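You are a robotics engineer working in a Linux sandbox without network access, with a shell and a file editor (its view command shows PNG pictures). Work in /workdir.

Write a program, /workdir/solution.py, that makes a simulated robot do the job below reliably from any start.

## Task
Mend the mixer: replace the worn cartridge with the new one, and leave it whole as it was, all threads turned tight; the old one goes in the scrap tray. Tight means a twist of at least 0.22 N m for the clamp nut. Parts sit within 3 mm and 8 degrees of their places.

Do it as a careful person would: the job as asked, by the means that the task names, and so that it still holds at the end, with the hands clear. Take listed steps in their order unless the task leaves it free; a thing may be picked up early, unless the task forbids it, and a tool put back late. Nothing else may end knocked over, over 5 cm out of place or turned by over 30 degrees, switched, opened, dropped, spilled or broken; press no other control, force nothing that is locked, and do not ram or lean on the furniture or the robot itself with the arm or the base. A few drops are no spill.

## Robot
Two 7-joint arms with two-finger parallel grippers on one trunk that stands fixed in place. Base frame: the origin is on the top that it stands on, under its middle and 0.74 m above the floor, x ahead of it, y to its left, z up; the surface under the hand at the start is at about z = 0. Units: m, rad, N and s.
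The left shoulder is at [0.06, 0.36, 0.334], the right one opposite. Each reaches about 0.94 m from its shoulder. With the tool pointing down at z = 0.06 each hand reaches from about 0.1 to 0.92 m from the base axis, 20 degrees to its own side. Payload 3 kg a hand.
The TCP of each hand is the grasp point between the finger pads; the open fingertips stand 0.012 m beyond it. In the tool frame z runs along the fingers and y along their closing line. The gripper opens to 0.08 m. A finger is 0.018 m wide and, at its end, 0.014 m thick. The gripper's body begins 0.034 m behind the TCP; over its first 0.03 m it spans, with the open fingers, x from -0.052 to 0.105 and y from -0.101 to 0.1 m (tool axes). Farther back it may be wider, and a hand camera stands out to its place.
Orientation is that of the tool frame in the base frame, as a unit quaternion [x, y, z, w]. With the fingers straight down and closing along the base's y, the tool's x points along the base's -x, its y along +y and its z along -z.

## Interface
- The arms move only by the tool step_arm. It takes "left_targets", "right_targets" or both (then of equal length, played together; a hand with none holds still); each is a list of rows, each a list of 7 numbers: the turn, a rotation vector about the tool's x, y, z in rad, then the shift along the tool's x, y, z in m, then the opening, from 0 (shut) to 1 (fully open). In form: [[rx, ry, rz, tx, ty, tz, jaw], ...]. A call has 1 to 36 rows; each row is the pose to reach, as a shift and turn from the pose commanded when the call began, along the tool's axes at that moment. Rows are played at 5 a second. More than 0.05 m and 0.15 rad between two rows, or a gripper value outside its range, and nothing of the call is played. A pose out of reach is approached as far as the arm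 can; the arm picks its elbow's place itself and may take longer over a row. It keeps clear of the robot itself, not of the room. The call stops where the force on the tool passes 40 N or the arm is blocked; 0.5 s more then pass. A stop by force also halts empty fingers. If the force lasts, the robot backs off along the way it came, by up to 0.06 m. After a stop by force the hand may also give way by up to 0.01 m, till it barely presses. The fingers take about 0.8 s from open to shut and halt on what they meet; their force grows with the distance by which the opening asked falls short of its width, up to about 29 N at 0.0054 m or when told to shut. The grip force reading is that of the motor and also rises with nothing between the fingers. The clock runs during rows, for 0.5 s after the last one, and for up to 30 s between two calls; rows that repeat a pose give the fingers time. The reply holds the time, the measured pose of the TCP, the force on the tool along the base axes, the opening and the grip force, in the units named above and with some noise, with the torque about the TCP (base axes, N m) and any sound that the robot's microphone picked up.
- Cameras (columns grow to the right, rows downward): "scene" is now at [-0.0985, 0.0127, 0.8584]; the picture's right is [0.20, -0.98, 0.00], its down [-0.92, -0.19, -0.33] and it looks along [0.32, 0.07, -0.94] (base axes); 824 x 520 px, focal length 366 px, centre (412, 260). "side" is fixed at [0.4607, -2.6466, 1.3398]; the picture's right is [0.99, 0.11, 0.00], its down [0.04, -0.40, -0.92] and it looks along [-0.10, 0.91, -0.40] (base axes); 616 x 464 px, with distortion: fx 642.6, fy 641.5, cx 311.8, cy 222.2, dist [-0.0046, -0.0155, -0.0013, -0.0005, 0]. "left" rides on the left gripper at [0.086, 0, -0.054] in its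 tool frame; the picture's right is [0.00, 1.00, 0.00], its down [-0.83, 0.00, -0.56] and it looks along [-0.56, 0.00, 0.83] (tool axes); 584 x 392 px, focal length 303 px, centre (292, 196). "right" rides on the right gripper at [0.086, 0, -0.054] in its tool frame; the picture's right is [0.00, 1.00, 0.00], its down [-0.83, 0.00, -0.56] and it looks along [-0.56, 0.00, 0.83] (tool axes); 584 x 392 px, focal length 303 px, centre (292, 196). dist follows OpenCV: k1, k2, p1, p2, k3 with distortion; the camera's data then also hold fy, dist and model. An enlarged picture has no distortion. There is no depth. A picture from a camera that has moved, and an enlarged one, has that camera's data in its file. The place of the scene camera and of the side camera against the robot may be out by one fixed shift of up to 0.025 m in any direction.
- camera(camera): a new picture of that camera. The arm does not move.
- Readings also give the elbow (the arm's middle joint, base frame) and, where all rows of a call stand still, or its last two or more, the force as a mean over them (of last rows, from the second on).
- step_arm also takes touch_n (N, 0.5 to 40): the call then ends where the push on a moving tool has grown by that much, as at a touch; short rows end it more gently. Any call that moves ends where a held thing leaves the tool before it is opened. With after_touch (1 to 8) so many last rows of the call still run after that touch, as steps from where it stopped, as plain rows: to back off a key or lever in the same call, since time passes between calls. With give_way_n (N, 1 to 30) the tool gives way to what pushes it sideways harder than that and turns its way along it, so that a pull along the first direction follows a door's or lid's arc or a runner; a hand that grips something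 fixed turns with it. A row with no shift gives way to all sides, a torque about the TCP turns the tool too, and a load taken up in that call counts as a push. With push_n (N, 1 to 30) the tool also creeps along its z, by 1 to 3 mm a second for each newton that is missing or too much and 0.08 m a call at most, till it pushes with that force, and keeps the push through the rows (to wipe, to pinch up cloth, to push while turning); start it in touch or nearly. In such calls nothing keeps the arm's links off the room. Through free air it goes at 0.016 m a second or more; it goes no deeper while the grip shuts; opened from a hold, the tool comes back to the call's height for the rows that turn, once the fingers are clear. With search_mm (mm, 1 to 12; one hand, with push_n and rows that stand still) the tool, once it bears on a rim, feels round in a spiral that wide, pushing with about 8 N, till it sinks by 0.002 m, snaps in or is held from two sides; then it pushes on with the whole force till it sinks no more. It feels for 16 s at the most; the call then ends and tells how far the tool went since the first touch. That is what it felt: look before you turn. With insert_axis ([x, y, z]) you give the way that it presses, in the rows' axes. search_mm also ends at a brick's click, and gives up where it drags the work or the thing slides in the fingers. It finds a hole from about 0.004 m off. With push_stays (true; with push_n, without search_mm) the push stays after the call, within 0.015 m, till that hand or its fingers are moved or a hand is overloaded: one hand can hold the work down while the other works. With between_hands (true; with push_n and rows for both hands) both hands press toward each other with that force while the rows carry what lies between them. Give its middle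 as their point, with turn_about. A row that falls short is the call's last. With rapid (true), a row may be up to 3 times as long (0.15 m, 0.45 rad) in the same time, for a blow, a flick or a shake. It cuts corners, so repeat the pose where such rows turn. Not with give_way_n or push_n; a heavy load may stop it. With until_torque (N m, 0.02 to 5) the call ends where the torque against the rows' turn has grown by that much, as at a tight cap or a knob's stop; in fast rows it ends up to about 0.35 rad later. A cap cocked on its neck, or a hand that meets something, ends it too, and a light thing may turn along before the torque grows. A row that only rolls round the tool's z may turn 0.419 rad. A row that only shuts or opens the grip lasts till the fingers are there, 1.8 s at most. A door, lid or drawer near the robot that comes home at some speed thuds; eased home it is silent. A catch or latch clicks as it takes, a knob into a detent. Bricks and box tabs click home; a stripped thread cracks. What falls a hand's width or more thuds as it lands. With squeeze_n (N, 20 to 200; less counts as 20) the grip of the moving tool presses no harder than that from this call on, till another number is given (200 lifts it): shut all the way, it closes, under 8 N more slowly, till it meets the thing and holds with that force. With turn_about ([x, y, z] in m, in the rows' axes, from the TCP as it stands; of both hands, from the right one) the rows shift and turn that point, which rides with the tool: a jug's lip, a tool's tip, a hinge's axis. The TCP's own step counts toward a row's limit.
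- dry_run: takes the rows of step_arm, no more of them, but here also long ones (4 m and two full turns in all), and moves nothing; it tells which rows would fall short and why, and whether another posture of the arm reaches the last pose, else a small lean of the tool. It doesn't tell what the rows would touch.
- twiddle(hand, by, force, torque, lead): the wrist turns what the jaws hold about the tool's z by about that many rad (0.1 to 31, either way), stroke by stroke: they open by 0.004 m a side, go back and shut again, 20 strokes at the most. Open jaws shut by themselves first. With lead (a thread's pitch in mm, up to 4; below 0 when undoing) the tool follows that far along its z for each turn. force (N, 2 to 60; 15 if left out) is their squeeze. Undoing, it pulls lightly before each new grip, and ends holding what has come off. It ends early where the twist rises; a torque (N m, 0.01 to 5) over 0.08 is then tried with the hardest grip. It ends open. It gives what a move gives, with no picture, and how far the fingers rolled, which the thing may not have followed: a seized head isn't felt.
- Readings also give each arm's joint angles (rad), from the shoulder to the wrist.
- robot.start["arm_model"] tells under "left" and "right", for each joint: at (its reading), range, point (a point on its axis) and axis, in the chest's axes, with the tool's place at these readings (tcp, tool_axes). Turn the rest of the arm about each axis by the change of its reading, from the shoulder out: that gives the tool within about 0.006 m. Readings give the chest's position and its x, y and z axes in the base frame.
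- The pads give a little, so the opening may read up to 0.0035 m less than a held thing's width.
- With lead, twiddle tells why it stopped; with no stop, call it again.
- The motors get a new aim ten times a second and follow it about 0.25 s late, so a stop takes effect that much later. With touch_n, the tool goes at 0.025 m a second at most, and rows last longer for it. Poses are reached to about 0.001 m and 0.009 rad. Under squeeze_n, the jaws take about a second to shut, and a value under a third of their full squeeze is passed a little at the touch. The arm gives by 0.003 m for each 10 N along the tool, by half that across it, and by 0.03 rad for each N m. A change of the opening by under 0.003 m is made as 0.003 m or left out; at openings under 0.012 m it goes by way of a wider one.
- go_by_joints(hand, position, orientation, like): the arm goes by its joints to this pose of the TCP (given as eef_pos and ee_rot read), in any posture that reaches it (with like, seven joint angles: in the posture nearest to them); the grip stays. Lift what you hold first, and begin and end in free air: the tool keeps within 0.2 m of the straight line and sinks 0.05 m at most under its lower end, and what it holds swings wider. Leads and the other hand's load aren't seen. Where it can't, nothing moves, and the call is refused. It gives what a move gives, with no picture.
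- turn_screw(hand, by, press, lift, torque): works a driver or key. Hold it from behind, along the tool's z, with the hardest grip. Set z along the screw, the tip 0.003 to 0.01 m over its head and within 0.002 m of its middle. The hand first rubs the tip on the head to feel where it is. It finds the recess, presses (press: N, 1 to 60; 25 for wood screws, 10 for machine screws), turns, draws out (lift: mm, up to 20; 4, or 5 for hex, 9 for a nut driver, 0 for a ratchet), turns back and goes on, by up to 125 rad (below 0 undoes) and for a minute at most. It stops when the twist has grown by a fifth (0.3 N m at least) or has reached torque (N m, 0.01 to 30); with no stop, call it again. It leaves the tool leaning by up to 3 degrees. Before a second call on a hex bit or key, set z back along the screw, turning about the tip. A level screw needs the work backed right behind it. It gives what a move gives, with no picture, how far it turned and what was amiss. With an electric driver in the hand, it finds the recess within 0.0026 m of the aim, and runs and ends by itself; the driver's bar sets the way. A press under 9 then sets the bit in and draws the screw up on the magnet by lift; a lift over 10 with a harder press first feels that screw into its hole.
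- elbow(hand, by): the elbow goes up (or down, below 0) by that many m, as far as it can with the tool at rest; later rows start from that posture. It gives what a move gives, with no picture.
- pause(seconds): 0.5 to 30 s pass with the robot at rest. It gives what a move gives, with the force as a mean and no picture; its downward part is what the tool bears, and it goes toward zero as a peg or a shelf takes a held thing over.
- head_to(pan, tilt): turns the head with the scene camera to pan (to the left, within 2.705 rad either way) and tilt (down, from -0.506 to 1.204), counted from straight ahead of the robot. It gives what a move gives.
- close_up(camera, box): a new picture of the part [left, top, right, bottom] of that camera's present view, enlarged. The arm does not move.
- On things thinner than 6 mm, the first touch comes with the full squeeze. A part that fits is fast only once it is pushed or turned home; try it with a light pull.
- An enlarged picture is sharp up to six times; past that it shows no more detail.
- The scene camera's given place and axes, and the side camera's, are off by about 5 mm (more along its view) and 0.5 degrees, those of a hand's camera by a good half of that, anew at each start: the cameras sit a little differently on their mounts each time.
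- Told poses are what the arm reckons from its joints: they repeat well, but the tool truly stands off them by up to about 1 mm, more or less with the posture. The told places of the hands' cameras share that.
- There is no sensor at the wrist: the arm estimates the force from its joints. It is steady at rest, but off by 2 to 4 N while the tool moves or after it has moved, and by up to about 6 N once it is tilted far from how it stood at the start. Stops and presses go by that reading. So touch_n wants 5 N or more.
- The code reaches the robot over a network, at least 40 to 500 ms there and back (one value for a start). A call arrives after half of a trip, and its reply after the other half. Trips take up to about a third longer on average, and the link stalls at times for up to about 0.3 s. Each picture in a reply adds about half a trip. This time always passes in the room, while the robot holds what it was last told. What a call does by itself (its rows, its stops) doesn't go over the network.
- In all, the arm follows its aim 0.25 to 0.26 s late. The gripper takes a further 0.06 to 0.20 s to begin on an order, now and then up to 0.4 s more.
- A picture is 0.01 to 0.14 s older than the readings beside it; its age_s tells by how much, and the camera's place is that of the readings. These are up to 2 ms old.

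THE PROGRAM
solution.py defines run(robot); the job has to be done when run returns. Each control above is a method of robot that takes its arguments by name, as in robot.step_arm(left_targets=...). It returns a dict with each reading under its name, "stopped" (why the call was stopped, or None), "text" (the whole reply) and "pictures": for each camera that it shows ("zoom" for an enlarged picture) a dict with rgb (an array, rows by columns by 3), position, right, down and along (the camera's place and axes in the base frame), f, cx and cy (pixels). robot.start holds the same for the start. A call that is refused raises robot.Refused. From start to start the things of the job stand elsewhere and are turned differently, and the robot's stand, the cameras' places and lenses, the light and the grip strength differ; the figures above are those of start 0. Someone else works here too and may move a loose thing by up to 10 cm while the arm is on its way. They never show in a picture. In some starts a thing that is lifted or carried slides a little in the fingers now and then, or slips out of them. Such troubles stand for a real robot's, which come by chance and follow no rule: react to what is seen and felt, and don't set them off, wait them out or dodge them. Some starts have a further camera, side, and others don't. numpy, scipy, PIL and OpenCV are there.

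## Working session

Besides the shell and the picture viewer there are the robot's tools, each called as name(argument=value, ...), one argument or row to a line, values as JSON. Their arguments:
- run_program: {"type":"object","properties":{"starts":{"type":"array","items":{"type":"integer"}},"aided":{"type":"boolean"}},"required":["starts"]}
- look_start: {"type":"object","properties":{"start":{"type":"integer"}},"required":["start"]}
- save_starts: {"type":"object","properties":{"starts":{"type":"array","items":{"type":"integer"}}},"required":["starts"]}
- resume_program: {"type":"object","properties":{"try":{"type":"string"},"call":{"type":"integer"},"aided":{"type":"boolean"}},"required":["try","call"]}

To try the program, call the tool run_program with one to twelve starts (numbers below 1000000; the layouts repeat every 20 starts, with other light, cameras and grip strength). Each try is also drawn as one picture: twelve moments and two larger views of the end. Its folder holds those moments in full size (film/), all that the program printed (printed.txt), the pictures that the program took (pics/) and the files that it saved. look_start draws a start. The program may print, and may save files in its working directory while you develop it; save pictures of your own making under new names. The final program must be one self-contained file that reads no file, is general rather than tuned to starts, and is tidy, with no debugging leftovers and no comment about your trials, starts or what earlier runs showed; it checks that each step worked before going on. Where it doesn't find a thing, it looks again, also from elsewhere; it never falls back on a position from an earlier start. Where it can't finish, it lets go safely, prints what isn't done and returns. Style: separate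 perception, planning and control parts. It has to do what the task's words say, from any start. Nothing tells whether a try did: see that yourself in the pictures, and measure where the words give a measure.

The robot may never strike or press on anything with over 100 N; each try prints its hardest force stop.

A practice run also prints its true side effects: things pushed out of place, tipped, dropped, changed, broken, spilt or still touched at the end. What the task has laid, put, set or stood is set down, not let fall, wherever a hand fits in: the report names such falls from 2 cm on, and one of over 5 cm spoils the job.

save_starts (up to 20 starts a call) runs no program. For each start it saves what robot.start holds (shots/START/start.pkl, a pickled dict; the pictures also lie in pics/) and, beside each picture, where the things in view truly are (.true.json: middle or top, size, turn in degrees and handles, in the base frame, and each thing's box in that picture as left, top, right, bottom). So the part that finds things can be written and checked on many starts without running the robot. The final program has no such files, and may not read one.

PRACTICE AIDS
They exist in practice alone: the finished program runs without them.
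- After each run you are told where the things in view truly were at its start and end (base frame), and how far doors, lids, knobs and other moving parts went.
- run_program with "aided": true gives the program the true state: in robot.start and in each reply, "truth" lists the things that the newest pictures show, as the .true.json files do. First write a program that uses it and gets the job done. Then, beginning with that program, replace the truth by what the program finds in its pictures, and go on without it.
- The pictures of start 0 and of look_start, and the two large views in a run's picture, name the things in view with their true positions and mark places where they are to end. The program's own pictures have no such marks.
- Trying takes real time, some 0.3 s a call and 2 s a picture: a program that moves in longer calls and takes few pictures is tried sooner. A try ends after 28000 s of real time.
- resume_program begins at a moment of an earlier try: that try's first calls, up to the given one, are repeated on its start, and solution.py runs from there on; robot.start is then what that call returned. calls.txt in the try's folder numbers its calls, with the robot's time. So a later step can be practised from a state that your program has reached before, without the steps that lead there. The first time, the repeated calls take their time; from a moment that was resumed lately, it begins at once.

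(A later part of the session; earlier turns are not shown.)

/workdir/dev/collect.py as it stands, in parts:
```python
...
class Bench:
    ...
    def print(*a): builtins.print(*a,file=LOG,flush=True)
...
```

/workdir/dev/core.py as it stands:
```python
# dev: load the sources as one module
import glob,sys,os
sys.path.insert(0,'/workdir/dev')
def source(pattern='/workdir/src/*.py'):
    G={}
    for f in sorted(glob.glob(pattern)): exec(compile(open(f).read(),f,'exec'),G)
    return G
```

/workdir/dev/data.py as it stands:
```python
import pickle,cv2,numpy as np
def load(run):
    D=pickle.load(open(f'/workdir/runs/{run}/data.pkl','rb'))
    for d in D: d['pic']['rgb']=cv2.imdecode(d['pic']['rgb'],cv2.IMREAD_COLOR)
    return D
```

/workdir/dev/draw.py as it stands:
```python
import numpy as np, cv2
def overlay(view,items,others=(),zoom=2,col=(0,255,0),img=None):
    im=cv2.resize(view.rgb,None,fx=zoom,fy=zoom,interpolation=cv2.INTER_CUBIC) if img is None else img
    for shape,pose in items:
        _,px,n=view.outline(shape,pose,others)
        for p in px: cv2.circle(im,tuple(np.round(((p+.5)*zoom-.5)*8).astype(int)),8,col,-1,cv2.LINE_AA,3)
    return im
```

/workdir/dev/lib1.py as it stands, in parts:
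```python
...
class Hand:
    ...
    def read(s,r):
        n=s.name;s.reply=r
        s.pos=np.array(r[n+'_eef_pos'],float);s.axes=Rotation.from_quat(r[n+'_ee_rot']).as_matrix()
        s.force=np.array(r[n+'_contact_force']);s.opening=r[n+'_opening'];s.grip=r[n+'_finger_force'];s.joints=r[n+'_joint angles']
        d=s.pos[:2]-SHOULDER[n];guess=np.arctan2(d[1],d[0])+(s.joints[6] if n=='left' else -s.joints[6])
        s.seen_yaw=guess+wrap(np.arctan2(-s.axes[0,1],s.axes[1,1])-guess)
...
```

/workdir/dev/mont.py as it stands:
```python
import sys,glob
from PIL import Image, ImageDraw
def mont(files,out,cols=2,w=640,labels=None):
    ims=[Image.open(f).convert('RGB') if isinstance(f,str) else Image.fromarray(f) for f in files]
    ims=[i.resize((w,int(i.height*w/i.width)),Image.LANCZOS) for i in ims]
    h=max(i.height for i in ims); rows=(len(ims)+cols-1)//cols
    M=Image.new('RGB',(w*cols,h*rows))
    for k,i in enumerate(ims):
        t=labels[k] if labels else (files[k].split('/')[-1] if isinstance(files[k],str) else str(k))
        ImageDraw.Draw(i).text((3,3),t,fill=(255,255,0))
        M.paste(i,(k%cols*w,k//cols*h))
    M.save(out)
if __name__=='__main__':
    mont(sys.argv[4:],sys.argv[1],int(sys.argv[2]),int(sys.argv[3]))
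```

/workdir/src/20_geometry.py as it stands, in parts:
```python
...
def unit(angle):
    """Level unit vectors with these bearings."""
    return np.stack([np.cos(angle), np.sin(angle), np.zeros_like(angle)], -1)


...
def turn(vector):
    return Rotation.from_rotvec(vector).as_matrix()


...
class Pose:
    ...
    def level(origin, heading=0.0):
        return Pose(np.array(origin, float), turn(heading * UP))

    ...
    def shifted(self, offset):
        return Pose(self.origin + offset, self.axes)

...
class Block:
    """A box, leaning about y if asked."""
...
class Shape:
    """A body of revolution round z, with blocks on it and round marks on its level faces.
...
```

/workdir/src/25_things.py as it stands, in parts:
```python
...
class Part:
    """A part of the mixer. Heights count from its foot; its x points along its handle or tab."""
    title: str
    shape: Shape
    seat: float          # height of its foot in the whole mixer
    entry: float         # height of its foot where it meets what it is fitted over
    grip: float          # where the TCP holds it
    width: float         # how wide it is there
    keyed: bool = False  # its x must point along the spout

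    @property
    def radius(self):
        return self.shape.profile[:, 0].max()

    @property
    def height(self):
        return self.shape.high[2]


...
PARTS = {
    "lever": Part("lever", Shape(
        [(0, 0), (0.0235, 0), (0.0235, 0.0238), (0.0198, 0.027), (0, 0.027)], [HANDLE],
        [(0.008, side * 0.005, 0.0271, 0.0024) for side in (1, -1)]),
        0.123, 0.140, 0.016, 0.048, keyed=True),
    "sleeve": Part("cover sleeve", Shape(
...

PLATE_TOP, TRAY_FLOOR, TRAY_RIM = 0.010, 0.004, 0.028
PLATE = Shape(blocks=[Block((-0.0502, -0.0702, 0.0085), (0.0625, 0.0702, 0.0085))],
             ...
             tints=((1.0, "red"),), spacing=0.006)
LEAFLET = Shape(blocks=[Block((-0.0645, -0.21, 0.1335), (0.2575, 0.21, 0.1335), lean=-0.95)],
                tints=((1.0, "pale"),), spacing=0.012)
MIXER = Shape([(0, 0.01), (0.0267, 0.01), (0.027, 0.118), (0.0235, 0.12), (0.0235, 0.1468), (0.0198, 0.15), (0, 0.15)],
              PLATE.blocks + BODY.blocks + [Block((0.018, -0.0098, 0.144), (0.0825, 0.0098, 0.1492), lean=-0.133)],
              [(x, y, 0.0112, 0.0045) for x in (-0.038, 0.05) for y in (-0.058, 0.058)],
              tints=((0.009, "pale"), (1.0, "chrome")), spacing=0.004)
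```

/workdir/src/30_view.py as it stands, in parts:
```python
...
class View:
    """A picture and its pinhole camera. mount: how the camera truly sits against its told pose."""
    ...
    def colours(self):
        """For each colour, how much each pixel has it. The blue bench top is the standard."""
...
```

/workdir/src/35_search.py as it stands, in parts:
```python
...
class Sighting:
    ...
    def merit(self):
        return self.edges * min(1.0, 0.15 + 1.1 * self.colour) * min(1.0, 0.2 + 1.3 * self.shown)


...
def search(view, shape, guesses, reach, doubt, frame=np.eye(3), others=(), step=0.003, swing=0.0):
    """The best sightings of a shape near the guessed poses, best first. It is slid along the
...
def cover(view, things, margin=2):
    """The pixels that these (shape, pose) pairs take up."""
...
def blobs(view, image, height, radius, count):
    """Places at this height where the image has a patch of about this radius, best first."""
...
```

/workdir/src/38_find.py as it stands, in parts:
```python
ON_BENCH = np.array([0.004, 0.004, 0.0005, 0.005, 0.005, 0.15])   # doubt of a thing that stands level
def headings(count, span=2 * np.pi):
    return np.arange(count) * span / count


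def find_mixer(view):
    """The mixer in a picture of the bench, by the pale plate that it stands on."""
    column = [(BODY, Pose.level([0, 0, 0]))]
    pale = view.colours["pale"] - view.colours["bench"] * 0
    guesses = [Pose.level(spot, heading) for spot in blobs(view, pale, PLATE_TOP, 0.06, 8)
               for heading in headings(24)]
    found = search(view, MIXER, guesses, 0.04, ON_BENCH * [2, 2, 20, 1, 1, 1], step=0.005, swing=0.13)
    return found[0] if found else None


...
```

View /workdir/m.png

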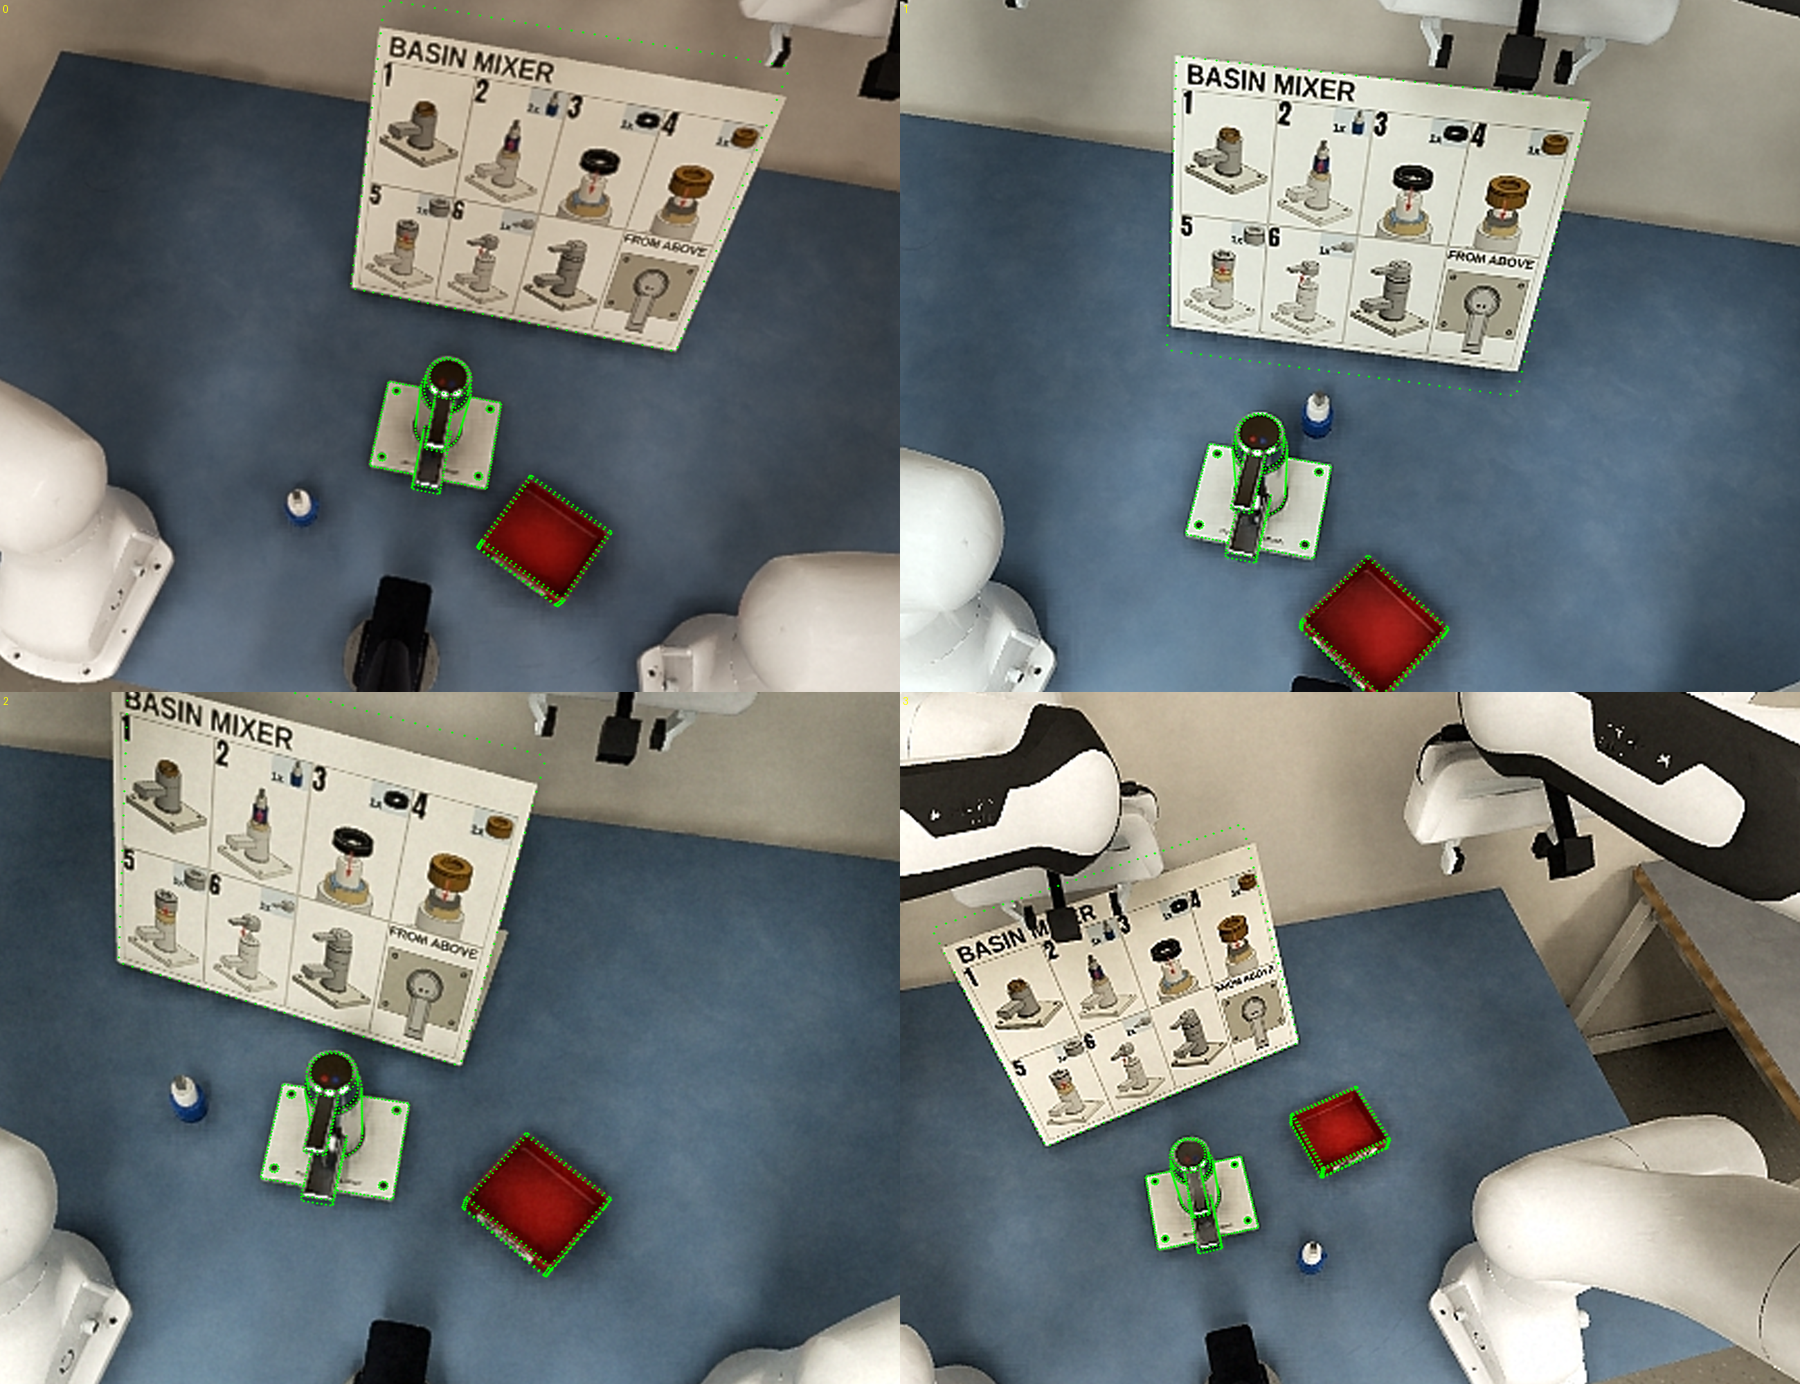

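```bash
cd /workdir && python3 - <<'P'
s=open('src/25_things.py').read()
s=s.replace("Block((-0.0645, -0.21, 0.1335), (0.2575, 0.21, 0.1335), lean=-0.95)","Block((-0.08, -0.21, 0.1335), (0.22, 0.21, 0.1335), lean=-1.083)")
open('src/25_things.py','w').write(s)
s=open('src/38_find.py').read()
a=s.index('    column = [');b=s.index('    return found[0] if found else None')
s=s[:a]+'''    guesses = [Pose.level([x, y, 0], heading) for x in (0.15, 0.3, 0.45)
               for y in (-0.3, -0.15, 0.0, 0.15, 0.3) for heading in headings(24)]
    found = search(view, MIXER, guesses, 0.08, ON_BENCH * [2, 2, 20, 1, 1, 1], step=0.008, swing=0.13)
'''+s[b:]
open('src/38_find.py','w').write(s)
P
cd dev && python3 t_scene.py
```

```text
0 mix [-0.021  0.006  0.001] -1 0.55 tray [0.002 0.001 0.   ] -1 0.43 leaf [-0.    -0.002  0.003] 0 0.91 [3.8 0.3 0.5]
1 mix [0.016 0.007 0.008] 0 0.64 tray [-0.001 -0.001 -0.   ] -1 0.52 leaf [ 0.001 -0.002  0.002] 0 0.69 [3.7 0.3 0.5]
2 mix [0.008 0.004 0.003] 0 0.63 tray [ 0.    -0.002 -0.   ] 0 0.54 leaf [ 0.001 -0.     0.005] 1 0.86 [3.8 0.3 0.5]
3 mix [-0.012  0.023 -0.001] 1 0.55 tray [0.003 0.001 0.   ] 1 0.52 leaf [-0.002  0.003  0.002] 1 0.75 [3.5 0.3 0.4]
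4 mix [-0.013  0.007  0.004] 0 0.56 tray [ 0.001  0.    -0.   ] 0 0.54 leaf [0.001 0.    0.003] -1 0.78 [3.6 0.3 0.5]
5 mix [-0.014  0.013  0.002] -1 0.57 tray [-0. -0. -0.] -1 0.59 leaf [0.003 0.001 0.006] -1 0.88 [3.7 0.3 0.5]
6 mix [-0.016  0.006  0.   ] 0 0.61 tray [-0.001 -0.     0.   ] 0 0.53 leaf [0.    0.001 0.004] -1 0.81 [3.7 0.3 0.5]
7 mix [-0.017 -0.006  0.002] 0 0.61 tray [ 0.003 -0.002  0.   ] 0 0.52 leaf [0.001 0.002 0.006] 0 0.92 [3.6 0.3 0.4]
8 mix [0.017 0.005 0.003] 0 0.55 tray [-0.     0.001 -0.   ] 0 0.42 leaf [-0.001 -0.002  0.005] 0 0.95 [3.9 0.3 0.5]
9 mix [0.019 0.002 0.002] -1 0.57 tray [ 0.001 -0.003 -0.   ] 0 0.57 leaf [ 0.003 -0.001  0.002] 0 0.7 [3.6 0.3 0.5]
10 mix [-0.018 -0.     0.002] 0 0.53 tray [ 0.001 -0.001  0.   ] 0 0.45 leaf [ 0.001 -0.002  0.001] 0 0.72 [3.6 0.3 0.7]
11 mix [-0.005  0.016  0.005] 1 0.59 tray [ 0.002 -0.002 -0.   ] 1 0.54 leaf [ 0.001 -0.001 -0.   ] 1 0.71 [3.7 0.3 0.6]
12 mix [-0.005 -0.012 -0.001] 0 0.56 tray [ 0.001 -0.    -0.   ] 1 0.52 leaf [0.002 0.    0.004] -1 0.88 [3.6 0.3 0.5]
13 mix [ 0.013 -0.014  0.009] 0 0.65 tray [ 0.001 -0.005 -0.   ] 0 0.59 leaf [ 0.011 -0.003  0.002] 1 0.73 [3.7 0.3 0.5]
14 mix [-0.012  0.007  0.003] 1 0.6 tray [ 0.001 -0.001  0.   ] 0 0.54 leaf [ 0.004 -0.001  0.003] -1 0.64 [3.8 0.3 0.5]
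15 mix [-0.008  0.011  0.006] 0 0.63 tray [-0.    -0.003  0.   ] 0 0.59 leaf [ 0.003 -0.001  0.003] 0 0.7 [3.7 0.3 0.5]
16 mix [0.016 0.007 0.005] -1 0.56 tray [ 0.    -0.002  0.   ] 0 0.53 leaf [ 0.002 -0.001  0.001] 0 0.67 [3.9 0.3 0.5]
17 mix [ 0.003 -0.001  0.004] 1 0.65 tray [ 0.001 -0.002 -0.   ] 0 0.51 leaf [ 0.002 -0.001  0.002] 0 0.72 [3.8 0.4 0.5]
18 mix [ 0.007 -0.019  0.003] 0 0.58 tray [-0.001 -0.001 -0.   ] 0 0.57 leaf [0.003 0.002 0.001] 0 0.67 [3.9 0.3 0.5]
19 mix [-0.009 -0.002 -0.001] 0 0.55 tray [-0.001 -0.002  0.   ] -1 0.47 leaf [ 0.001 -0.001  0.   ] 0 0.78 [4.  0.4 0.5]
```

```bash
cd /workdir
cut -c1-190 runs/015_start3/log.txt | grep -v inhand | tail -42; grep -h -E "SLIP|LANDED|MOVED" runs/015_start*/log.txt runs/016_start*/log.txt | cut -c1-170; sed -n 1,6p runs/015_start3/calls.txt | cut -c1-300
```

```text
[undo] t=132.8 r p=[0.2314 0.0494 0.1096] F=[0.  0.  0.7] o=0.0716 g=0.0 ['fingers rolled: -14.678'] 
[undo] t=165.8 r p=[0.2318 0.0495 0.1166] F=[ 1.4 -0.4 -0.9] o=0.0477 g=26.0 ['fingers rolled: -6.283'] it has come off its thread and is still held
[-0.454, 0.62, 1.566, 2.519, -0.887, 0.838, -3.463]
[-0.763, 0.051, 1.925, 2.576, -0.087, 0.588, 1.225]
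[put nut] t=186.8 r p=[ 0.5014 -0.379   0.0146] F=[ 0.6 -0.2  0.3] o=0.0479 g=43.0 [] expected 0.014 True
[straight] t=193.2 r p=[ 0.4996 -0.3795  0.2095] F=[-0.4 -0.1  0.6] o=0.0779 g=0.1 [] [-0.127, -0.127, 0.086, 2.573, 0.014, 0.691, -0.056]
[grip ring] t=202.7 r p=[0.2312 0.0502 0.1148] F=[ 0.5 -0.1  0.2] o=0.0359 g=42.8 [] 
[pull] t=204.7 r p=[0.2318 0.0501 0.1282] F=[0.  0.3 0.6] o=0.0359 g=43.0 [] 
[put ring] t=212.9 r p=[0.3803 0.1013 0.0147] F=[-1.5 -0.2  1. ] o=0.0359 g=43.3 [] expected 0.0145 True
[grip old] t=223.3 r p=[0.2322 0.0502 0.1173] F=[ 0.1 -0.3  0. ] o=0.023 g=42.8 [] 
[pull] t=225.3 r p=[0.2321 0.05   0.1309] F=[ 0.5  0.3 -0.4] o=0.0222 g=43.7 [] 
tray gap 0.07569015788066503
[put old] t=232.4 r p=[ 0.3367 -0.1318  0.0638] F=[-0.5  0.   1.5] o=0.0222 g=43.0 [] expected 0.053000000000000005 True
[pick new] t=243.3 r p=[0.2776 0.1718 0.0485] F=[-0.5 -0.4  0.2] o=0.023 g=43.4 [] gap 0.027 yaw 0.35
[entry new] t=250.8 r p=[0.2318 0.0502 0.151 ] F=[0.  0.6 0.9] o=0.023 g=43.0 [] 
[in new] t=255.5 r p=[0.2323 0.05   0.1167] F=[ 1.3 -0.4  0.9] o=0.023 g=43.3 [] foot 0.0677 seat 0.068 True
   now new (array([0.2325, 0.05  ]), np.float64(-3.141592653589793), 0.068, 0)
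[pick ring] t=265.7 r p=[0.3812 0.1006 0.0143] F=[-0.2  0.7  0.8] o=0.0359 g=42.8 [] gap 0.028 yaw 0.00
[entry ring] t=273.5 r p=[0.2322 0.0498 0.1405] F=[-0.4  0.3 -0.4] o=0.0359 g=43.1 [] 
[in ring] t=277.3 r p=[0.2322 0.0509 0.1141] F=[ 0.6 -0.4  1. ] o=0.0359 g=42.6 [] foot 0.0996 seat 0.1 True
   now ring (array([0.232, 0.051]), np.float64(-3.141592653589793), 0.1, 0)
[pick nut] t=290.7 r p=[ 0.5021 -0.3782  0.0139] F=[ 0.3 -0.2  0.2] o=0.0479 g=42.8 [] gap 0.033 yaw 0.00
[entry nut] t=302.0 r p=[0.2314 0.0498 0.1274] F=[ 0.3  0.2 -1.5] o=0.0479 g=43.7 [] 
[in nut] t=304.5 r p=[0.2315 0.0498 0.1103] F=[ 0.4  0.6 -6.2] o=0.0479 g=42.8 [] foot 0.0963 seat 0.092 True
[tighten] t=370.1 r p=[0.2313 0.0497 0.1116] F=[ 0.6 -0.5 -0.4] o=0.0728 g=0.0 ['fingers rolled: 16.057'] 
[tighten] t=410.5 r p=[0.2317 0.0497 0.1105] F=[ 0.2 -0.7  0. ] o=0.0716 g=0.0 ['fingers rolled: 3.386'] the twist at the wrist rose to the torque asked for
[0.588, -0.112, 0.593, 2.559, 0.11, 0.681, 0.836]
[straight] t=415.2 r p=[0.2312 0.0499 0.23  ] F=[ 0.6 -0.6  0. ] o=0.0777 g=0.3 [] [1.136, -0.155, 0.038, 2.536, 0.009, 0.766, 1.168]
   now nut (array([0.232, 0.05 ]), np.float64(-0.12217304763960307), 0.092, 0)
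[pick sleeve] t=425.3 r p=[ 0.5008 -0.2201  0.0176] F=[ 0.4 -0.1  1.9] o=0.054 g=43.5 [] gap 0.026 yaw 0.00
[entry sleeve] t=434.6 r p=[0.2311 0.05   0.1359] F=[ 0.5 -0.1 -0.4] o=0.054 g=42.7 [] 
[in sleeve] t=436.2 r p=[0.2313 0.0505 0.1316] F=[ 0.1 -1.2  2. ] o=0.054 g=43.3 [] foot 0.1136 seat 0.088 True
[press 15] t=437.8 r p=[0.2313 0.0507 0.1313] F=[-2.7 -2.9 13. ] o=0.054 g=43.3 [] foot 0.1133
[press 22] t=439.4 r p=[0.2321 0.0499 0.1178] F=[ 0.3 -0.8 -0.3] o=0.054 g=42.8 [] foot 0.0998
[press 30] t=441.0 r p=[0.2324 0.0497 0.1057] F=[ -1.2 -11.8  28.9] o=0.054 g=42.8 ['heard: snap'] foot 0.0877
   now sleeve (array([0.232, 0.05 ]), np.float64(-3.141592653589793), 0.088, 0)
[pick lever] t=457.9 r p=[ 0.3416 -0.2858  0.0165] F=[ 1.2  0.3 -1.2] o=0.0481 g=43.0 [] gap 0.023 yaw 0.00
[entry lever] t=467.2 r p=[0.232  0.0499 0.1587] F=[-0.4  0.5 -0.2] o=0.0481 g=43.4 [] 
[in lever] t=470.3 r p=[0.2323 0.0496 0.1409] F=[-0.5 -0.2  0.9] o=0.0481 g=42.7 [] foot 0.1239 seat 0.123 True
[press 15] t=471.9 r p=[0.2324 0.0501 0.1407] F=[-3.5 -3.4 14.8] o=0.0481 g=42.7 [] foot 0.1237
[press 22] t=473.5 r p=[0.2319 0.0497 0.1397] F=[-3.4 -6.4 18.1] o=0.0481 g=43.3 ['heard: snap'] foot 0.1227
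   now lever (array([0.2318, 0.05  ]), np.float64(-3.141592653589793), 0.123, 0)
[SLIP ring] t=197.4 r p=[ 0.3441 -0.1255  0.1417] F=[-1.4  1.9  0.3] o=0.0123 g=0.0 ['heard: thud'] stopped in row 8 (right hand): the held 
  LANDED ring None
[SLIP lever] t=28.9 r p=[0.3122 0.0218 0.1923] F=[-2.2  1.1 -0.2] o=0.0085 g=0.1 [] stopped in row 4 (right hand): the held 
  LANDED lever (array([ 0.4729, -0.0963]), np.float64(-1.5009831567151235), 0.0, 0)
[SLIP nut] t=162.2 r p=[0.2809 0.0992 0.1509] F=[-1.3  0.2 -2.3] o=0.0111 g=0.1 [] stopped in row 4 (right hand): the held 
  LANDED nut (array([0.282, 0.1  ]), np.float64(-1.2042771838760873), 0.096, 0)
1 3.9 s step_arm
2 9.2 s step_arm
3 10.0 s step_arm
4 15.6 s step_arm
5 18.1 s step_arm
6 19.1 s step_arm
```

```bash
cd /workdir && python3 - <<'P'
s=open('src/25_things.py').read()
a=s.index('PLATE_TOP, TRAY_FLOOR')
s=s[:a]+'''STACK = ("ring", "nut", "sleeve", "lever")   # what sits over the cartridge, lowest first

PLATE_TOP, TRAY_FLOOR, TRAY_RIM = 0.010, 0.004, 0.028
SCREWS = [(x, y, 0.0112, 0.0045) for x in (-0.038, 0.05) for y in (-0.058, 0.058)]
PLATE_FACE = Block((-0.0502, -0.0702, 0.0085), (0.0625, 0.0702, 0.0085))
SPOUT = Block((0.02, -0.0154, 0.0546), (0.0972, 0.0154, 0.0652), lean=-0.149)
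PLATE = Shape(blocks=[PLATE_FACE], marks=SCREWS, tints=((1.0, "pale"),), spacing=0.003)
BODY = Shape([(0, 0.01), (0.0267, 0.01), (0.0267, 0.088), (0.0208, 0.088), (0.0208, 0.1),
              (0.0178, 0.1), (0.0178, 0.068), (0, 0.068)], [SPOUT],
             tints=((0.0885, "chrome"), (1.0, "brass")))
WHOLE_MIXER = Shape(
    [(0, 0.01), (0.0267, 0.01), (0.027, 0.118), (0.0235, 0.12), (0.0235, 0.1468), (0.0198, 0.15),
     (0, 0.15)],
    [PLATE_FACE, SPOUT, Block((0.018, -0.0098, 0.144), (0.0825, 0.0098, 0.1492), lean=-0.133)],
    SCREWS, tints=((0.009, "pale"), (1.0, "chrome")), spacing=0.004)
TRAY = Shape(blocks=[Block((-0.055, -0.05, 0), (0.055, 0.05, TRAY_FLOOR))]
             + [Block((x, -0.05, 0), (x + 0.003, 0.05, TRAY_RIM)) for x in (-0.055, 0.052)]
             + [Block((-0.055, y, 0), (0.055, y + 0.003, TRAY_RIM)) for y in (-0.05, 0.047)],
             tints=((1.0, "red"),), spacing=0.006)
LEAFLET = Shape(blocks=[Block((-0.08, -0.21, 0.1335), (0.22, 0.21, 0.1335), lean=-1.083)],
                tints=((1.0, "pale"),), spacing=0.012)

# What stands in the hands' way, where that is more than what the pictures show of it
PLATE_BULK = Shape(blocks=[Block((-0.051, -0.071, 0), (0.063, 0.071, PLATE_TOP))], spacing=0.05)
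LEAFLET_BULK = Shape(blocks=[Block((-0.08, -0.21, 0.126), (0.225, 0.21, 0.137), lean=-1.083),
                             Block((0, -0.21, 0), (0.193, 0.21, 0.01))], spacing=0.05)
STRANGER = Shape([(0, 0), (0.035, 0), (0.035, 0.072), (0, 0.072)], spacing=0.02)
MAST = Shape([(0, 0), (0.05, 0), (0.05, 0.9), (0, 0.9)], spacing=0.02)
ARM_COLUMN = Shape([(0, 0), (0.095, 0), (0.095, 0.22), (0.13, 0.22), (0.13, 0.45), (0, 0.45)],
                   spacing=0.02)
SHOULDERS = {"left": np.array([0.06, 0.36, 0.0]), "right": np.array([0.06, -0.36, 0.0])}
TRUNK = [(MAST, Pose.level([0, 0, 0]))] + [(ARM_COLUMN, Pose.level(at)) for at in SHOULDERS.values()]


def fingers(opening):
    """The two fingers in the tool frame."""
    gap, blocks = opening / 2, []
    for inner, outer, half, top, tip in ((0.0, 0.015, 0.0095, -0.012, 0.012),
                                         (0.005, 0.028, 0.011, -0.034, -0.012)):
        blocks += [Block((-half, gap + inner, top), (half, gap + outer, tip)),
                   Block((-half, -gap - outer, top), (half, -gap - inner, tip))]
    return Shape(blocks=blocks, spacing=0.006)


@dataclass
class World:
    """What is known about the bench."""
    mixer: Pose = None                             # on its axis at bench level, x along the spout
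    tray: Pose = None
    leaflet: Pose = None                           # middle of its foot edge, x pointing into it
    fitted: list = field(default_factory=list)     # parts on their seats, lowest first
    loose: dict = field(default_factory=dict)      # the poses of the other parts, where known
    strangers: list = field(default_factory=list)  # places found taken by something not yet named
    bare: np.ndarray = None                        # map of the distance from what is not bare bench

    def seat(self, name):
        return self.mixer.shifted(PARTS[name].seat * UP)

    def parts(self, but):
        poses = {**{name: self.seat(name) for name in self.fitted}, **self.loose}
        return [(PARTS[name].shape, pose) for name, pose in poses.items() if name not in but]

    def sights(self, *but):
        """The (shape, pose) pairs that show in pictures."""
        fixtures = {"plate": (PLATE, self.mixer), "body": (BODY, self.mixer),
                    "tray": (TRAY, self.tray), "leaflet": (LEAFLET, self.leaflet)}
        return self.parts(but) + [thing for name, thing in fixtures.items()
                                  if name not in but and thing[1] is not None]

    def obstacles(self, *but):
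        """The (shape, pose) pairs that a hand has to keep clear of."""
        fixtures = [(PLATE_BULK, self.mixer), (BODY, self.mixer), (TRAY, self.tray),
                    (LEAFLET_BULK, self.leaflet)]
        return (self.parts(but) + [thing for thing in fixtures if thing[1] is not None] + TRUNK
                + [(STRANGER, Pose.level(place)) for place in self.strangers])

    def floor(self, point):
        """The height of what lies under this point."""
        for shape, pose, height in ((PLATE_BULK, self.mixer, PLATE_TOP), (TRAY, self.tray, TRAY_FLOOR)):
            if pose is not None:
                local = pose.inner(point)[:2]
                if (local > shape.low[:2]).all() and (local < shape.high[:2]).all():
                    return height
        return 0.0
'''
s=s.replace('''    @property
    def height(self):
        return self.shape.high[2]
''','''    @property
    def height(self):
        return self.shape.high[2]

    def lowest(self, pose):
        return pose.outer(self.shape.points)[:, 2].min()
''')
open('src/25_things.py','w').write(s)
P
cat > src/38_find.py <<'P'
# How far a thing's shift and turn may be from a guess: standing level, and lying anyhow
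LEVEL = np.array([0.004, 0.004, 0.0004, 0.005, 0.005, 0.15])
ANYHOW = np.array([0.004, 0.004, 0.004, 0.2, 0.2, 0.2])
CLUES = {"lever": "grey", "sleeve": "grey", "nut": "brass", "ring": "black", "old": "brass",
         "new": "blue"}


def headings(count, span=2 * np.pi):
    return np.arange(count) * span / count


def best_of(sightings, least):
    """The pose of the first sighting, if it has this merit."""
    return sightings[0].pose if sightings and sightings[0].merit >= least else None


def find_mixer(view):
    """The whole mixer anywhere on the bench. Its height is left free, for a camera that is off."""
    guesses = [Pose.level([x, y, 0], heading) for x in (0.15, 0.3, 0.45)
               for y in (-0.3, -0.15, 0.0, 0.15, 0.3) for heading in headings(24)]
    return best_of(search(view, WHOLE_MIXER, guesses, 0.08, LEVEL * [2, 2, 25, 1, 1, 1],
                          step=0.008, swing=0.13), 0.38)


def find_tray(view, others):
    guesses = [Pose.level(spot, heading) for heading in headings(12, np.pi)
               for spot in blobs(view, view.colours["red"], 0.015, 0.05, 2)]
    return best_of(search(view, TRAY, guesses, 0.04, LEVEL, others=others, step=0.005,
                          swing=0.13), 0.25)


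def find_leaflet(view, others):
    """The leaflet that leans at the back of the bench and faces the robot."""
    guesses = [Pose.level([x, y, 0], heading) for x in (0.35, 0.55) for y in (-0.2, 0.0, 0.2)
               for heading in np.linspace(-0.6, 0.6, 11)]
    return best_of(search(view, LEAFLET, guesses, 0.11, LEVEL * [2, 2, 10, 4, 4, 1], others=others,
                          step=0.014, swing=0.06), 0.4)


def attitudes(name):
    """The ways in which a part can come to rest, as (axes, count of headings that differ)."""
    upright, lying, inverted = (turn([0, angle, 0]) for angle in (0, np.pi / 2, np.pi))
    if name == "lever":
        return [(upright, 24), (turn([np.pi, 0, 0]) @ turn([0, 0.06, 0]), 24),
                (turn([0, 0.17, 0]) @ turn([np.pi / 2, 0, 0]), 24),
                (turn([0, 0.17, 0]) @ turn([-np.pi / 2, 0, 0]), 24)]
    if name in ("old", "new"):
        return [(upright, 3), (lying, 24)]
    if name == "ring":
        return [(upright, 1), (lying, 11)]
    return [(upright, 1), (inverted, 1), (lying, 24)]


def resting_poses(name, spot, floor):
    """The poses of a part that rests on this floor with its middle over the spot."""
    part = PARTS[name]
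    for axes, count in attitudes(name):
        for heading in headings(count):
            pose = Pose(np.zeros(3), turn(heading * UP) @ axes)
            middle = pose.outer(part.shape.middle)
            yield pose.shifted([spot[0] - middle[0], spot[1] - middle[1], floor - part.lowest(pose)])


def find_at(view, world, name, spot, others, reach=0.02):
    """Sightings of a part that rests near a spot in whatever way."""
    floors = {world.floor(spot + 0.02 * unit(angle)) for angle in headings(6)}
    guesses = [pose for floor in floors for pose in resting_poses(name, spot, floor)]
    return search(view, PARTS[name].shape, guesses, reach, LEVEL * [1, 1, 2, 6, 6, 1],
                  others=others, swing=0.13)


def find_anywhere(view, world, name, others):
    """The best sighting of a part at each place that has its colour and is not accounted for."""
    part = PARTS[name]
    clue = view.colours[CLUES[name]] * ~cover(view, others)
    spots = blobs(view, clue, 0.015, part.radius, 8)
    found = [find_at(view, world, name, spot, others, 0.04 if name == "lever" else 0.025)
             for spot in spots]
    return sorted((sightings[0] for sightings in found), key=lambda sighting: -sighting.merit)
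P
cat > dev/t_part.py <<'P'
from core import source
import numpy as np, cv2, pickle, json, time, glob
from mont import mont
from draw import overlay
from data import load
G=source('/workdir/src/[123]*.py'); globals().update(G)
np.set_printoptions(suppress=True,precision=4,linewidth=170)
NAMES={'lever':'mixer lever','sleeve':'cover sleeve','nut':'clamp nut','ring':'pressure ring','old':'worn cartridge','new':'new cartridge'}
def true_pose(t,n):
    h=np.radians(t['yaw']-90); return Pose.level(np.array([*t['centre'][:2],t['foot_top_z'][0]])-unit(h)*{'lever':.0298,'new':.0015,'old':.0015}.get(n,0),h)
D=load('016_start4'); mount=Pose(np.array([.0011,-.0031,-.0012]),turn([.0071,.0042,-.0097]))
W=World(mixer=Pose.level([.2816,.1,0],np.pi))
for i in (7,9,14,15,21,28,35,42):
    d=D[i]; v=View(d['pic'],mount); n=d['tag'].split()[1]; tp=true_pose([t for t in d['truth'] if t['name']==NAMES[n]][0],n); row=[]
    for m in PARTS:
        t0=time.time(); s=find_at(v,W,m,tp.outer(PARTS[n].shape.middle)+[.008,-.006,0],W.sights())[0]
        row.append(f"{m} {s.merit:.2f}({s.edges:.2f},{s.colour:.2f})"+(f"{(s.pose.origin-tp.origin)*1000}{np.degrees(s.pose.tilt):.0f} {time.time()-t0:.1f}s" if m==n else ''))
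    print(i,n,'|',' '.join(row))
for i in (48,49):
  v=View(D[i]['pic']); s=search(v,PLATE,[W.mixer],.03,LEVEL,others=[(BODY,W.mixer)])[0]; v.camera=v.camera.shifted(W.mixer.origin-s.pose.origin)
  W.tray=find_tray(v,[]); W.leaflet=find_leaflet(View(D[48]['pic']),[])
  for m in PARTS:
    tp=true_pose([t for t in D[48]['truth'] if t['name']==NAMES[m]][0],m); t0=time.time()
    print(i,m,[(round(s.merit,2),round(1000*np.linalg.norm(s.pose.origin-tp.origin)),round(np.degrees(s.pose.tilt))) for s in find_anywhere(v,W,m,W.sights())[:4]],round(time.time()-t0,1))
P
cd dev && python3 t_part.py
```

```text
7 new | lever 0.11(0.12,0.65) sleeve 0.18(0.20,0.65) nut 0.04(0.23,0.00) ring 0.06(0.28,0.05) old 0.34(0.56,0.42) new 0.56(0.56,0.93)[-0.4115 -0.3012 -0.1215]0 0.5s
9 new | lever 0.18(0.19,0.73) sleeve 0.18(0.18,0.78) nut 0.03(0.21,0.00) ring 0.07(0.12,0.40) old 0.33(0.61,0.36) new 0.61(0.61,0.91)[-1.1038 -0.2157 -0.0009]0 0.4s
14 lever | lever 0.51(0.51,1.00)[-0.3278  0.1119 -0.2164]0 1.2s sleeve 0.13(0.13,0.84) nut 0.06(0.39,0.00) ring 0.15(0.28,0.33) old 0.06(0.12,0.35) new 0.07(0.12,0.45)
15 lever | lever 0.52(0.52,1.00)[-0.6462  0.1506 -0.1312]1 1.2s sleeve 0.12(0.13,0.76) nut 0.05(0.28,0.03) ring 0.05(0.14,0.17) old 0.06(0.11,0.40) new 0.06(0.11,0.33)
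21 sleeve | lever 0.15(0.18,0.63) sleeve 0.64(0.64,1.00)[-0.9998  0.5054  0.4924]0 0.4s nut 0.05(0.32,0.00) ring 0.15(0.18,0.58) old 0.10(0.22,0.29) new 0.10(0.22,0.25)
28 nut | lever 0.06(0.27,0.08) sleeve 0.04(0.15,0.12) nut 0.55(0.55,0.99)[-0.9551 -0.0306 -0.2574]0 0.4s ring 0.06(0.17,0.20) old 0.11(0.13,0.61) new 0.02(0.15,0.00)
35 ring | lever 0.06(0.09,0.43) sleeve 0.08(0.17,0.27) nut 0.03(0.21,0.00) ring 0.65(0.65,0.99)[-0.8968 -0.1645  0.2794]1 0.2s old 0.02(0.14,0.00) new 0.02(0.14,0.00)
42 old | lever 0.18(0.22,0.62) sleeve 0.16(0.21,0.57) nut 0.21(0.33,0.45) ring 0.09(0.30,0.13) old 0.66(0.66,0.85)[ 0.4571  0.2934 -0.0054]1 0.4s new 0.35(0.66,0.35)
48 lever [(0.59, 1, 0), (0.48, 492, 90), (0.45, 420, 90), (0.35, 433, 90)] 12.3
48 sleeve [(0.69, 2, 0), (0.39, 354, 89), (0.38, 476, 89), (0.34, 193, 90)] 2.9
48 nut [(0.75, 1, 0), (0.24, 671, 90), (0.1, 1162, 90), (0.08, 1055, 90)] 3.0
48 ring [(0.64, 3, 0), (0.45, 648, 90), (0.3, 522, 90), (0.27, 1213, 90)] 2.0
48 old [(0.46, 3, 0), (0.46, 3, 0), (0.19, 655, 90), (0.11, 478, 90)] 3.8
48 new [(0.5, 1, 0)] 0.5
49 lever [(0.6, 2, 0), (0.26, 426, 177), (0.23, 192, 90), (0.2, 458, 90)] 12.5
49 sleeve [(0.54, 3, 0), (0.26, 137, 89), (0.26, 372, 91), (0.25, 359, 90)] 3.0
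49 nut [(0.7, 1, 0), (0.21, 668, 90)] 0.7
49 ring [(0.68, 4, 0), (0.23, 519, 90), (0.17, 116, 0), (0.13, 388, 90)] 1.7
49 old [(0.64, 4, 1), (0.64, 4, 1), (0.24, 640, 90)] 1.4
49 new [(0.58, 1, 1)] 0.5
```

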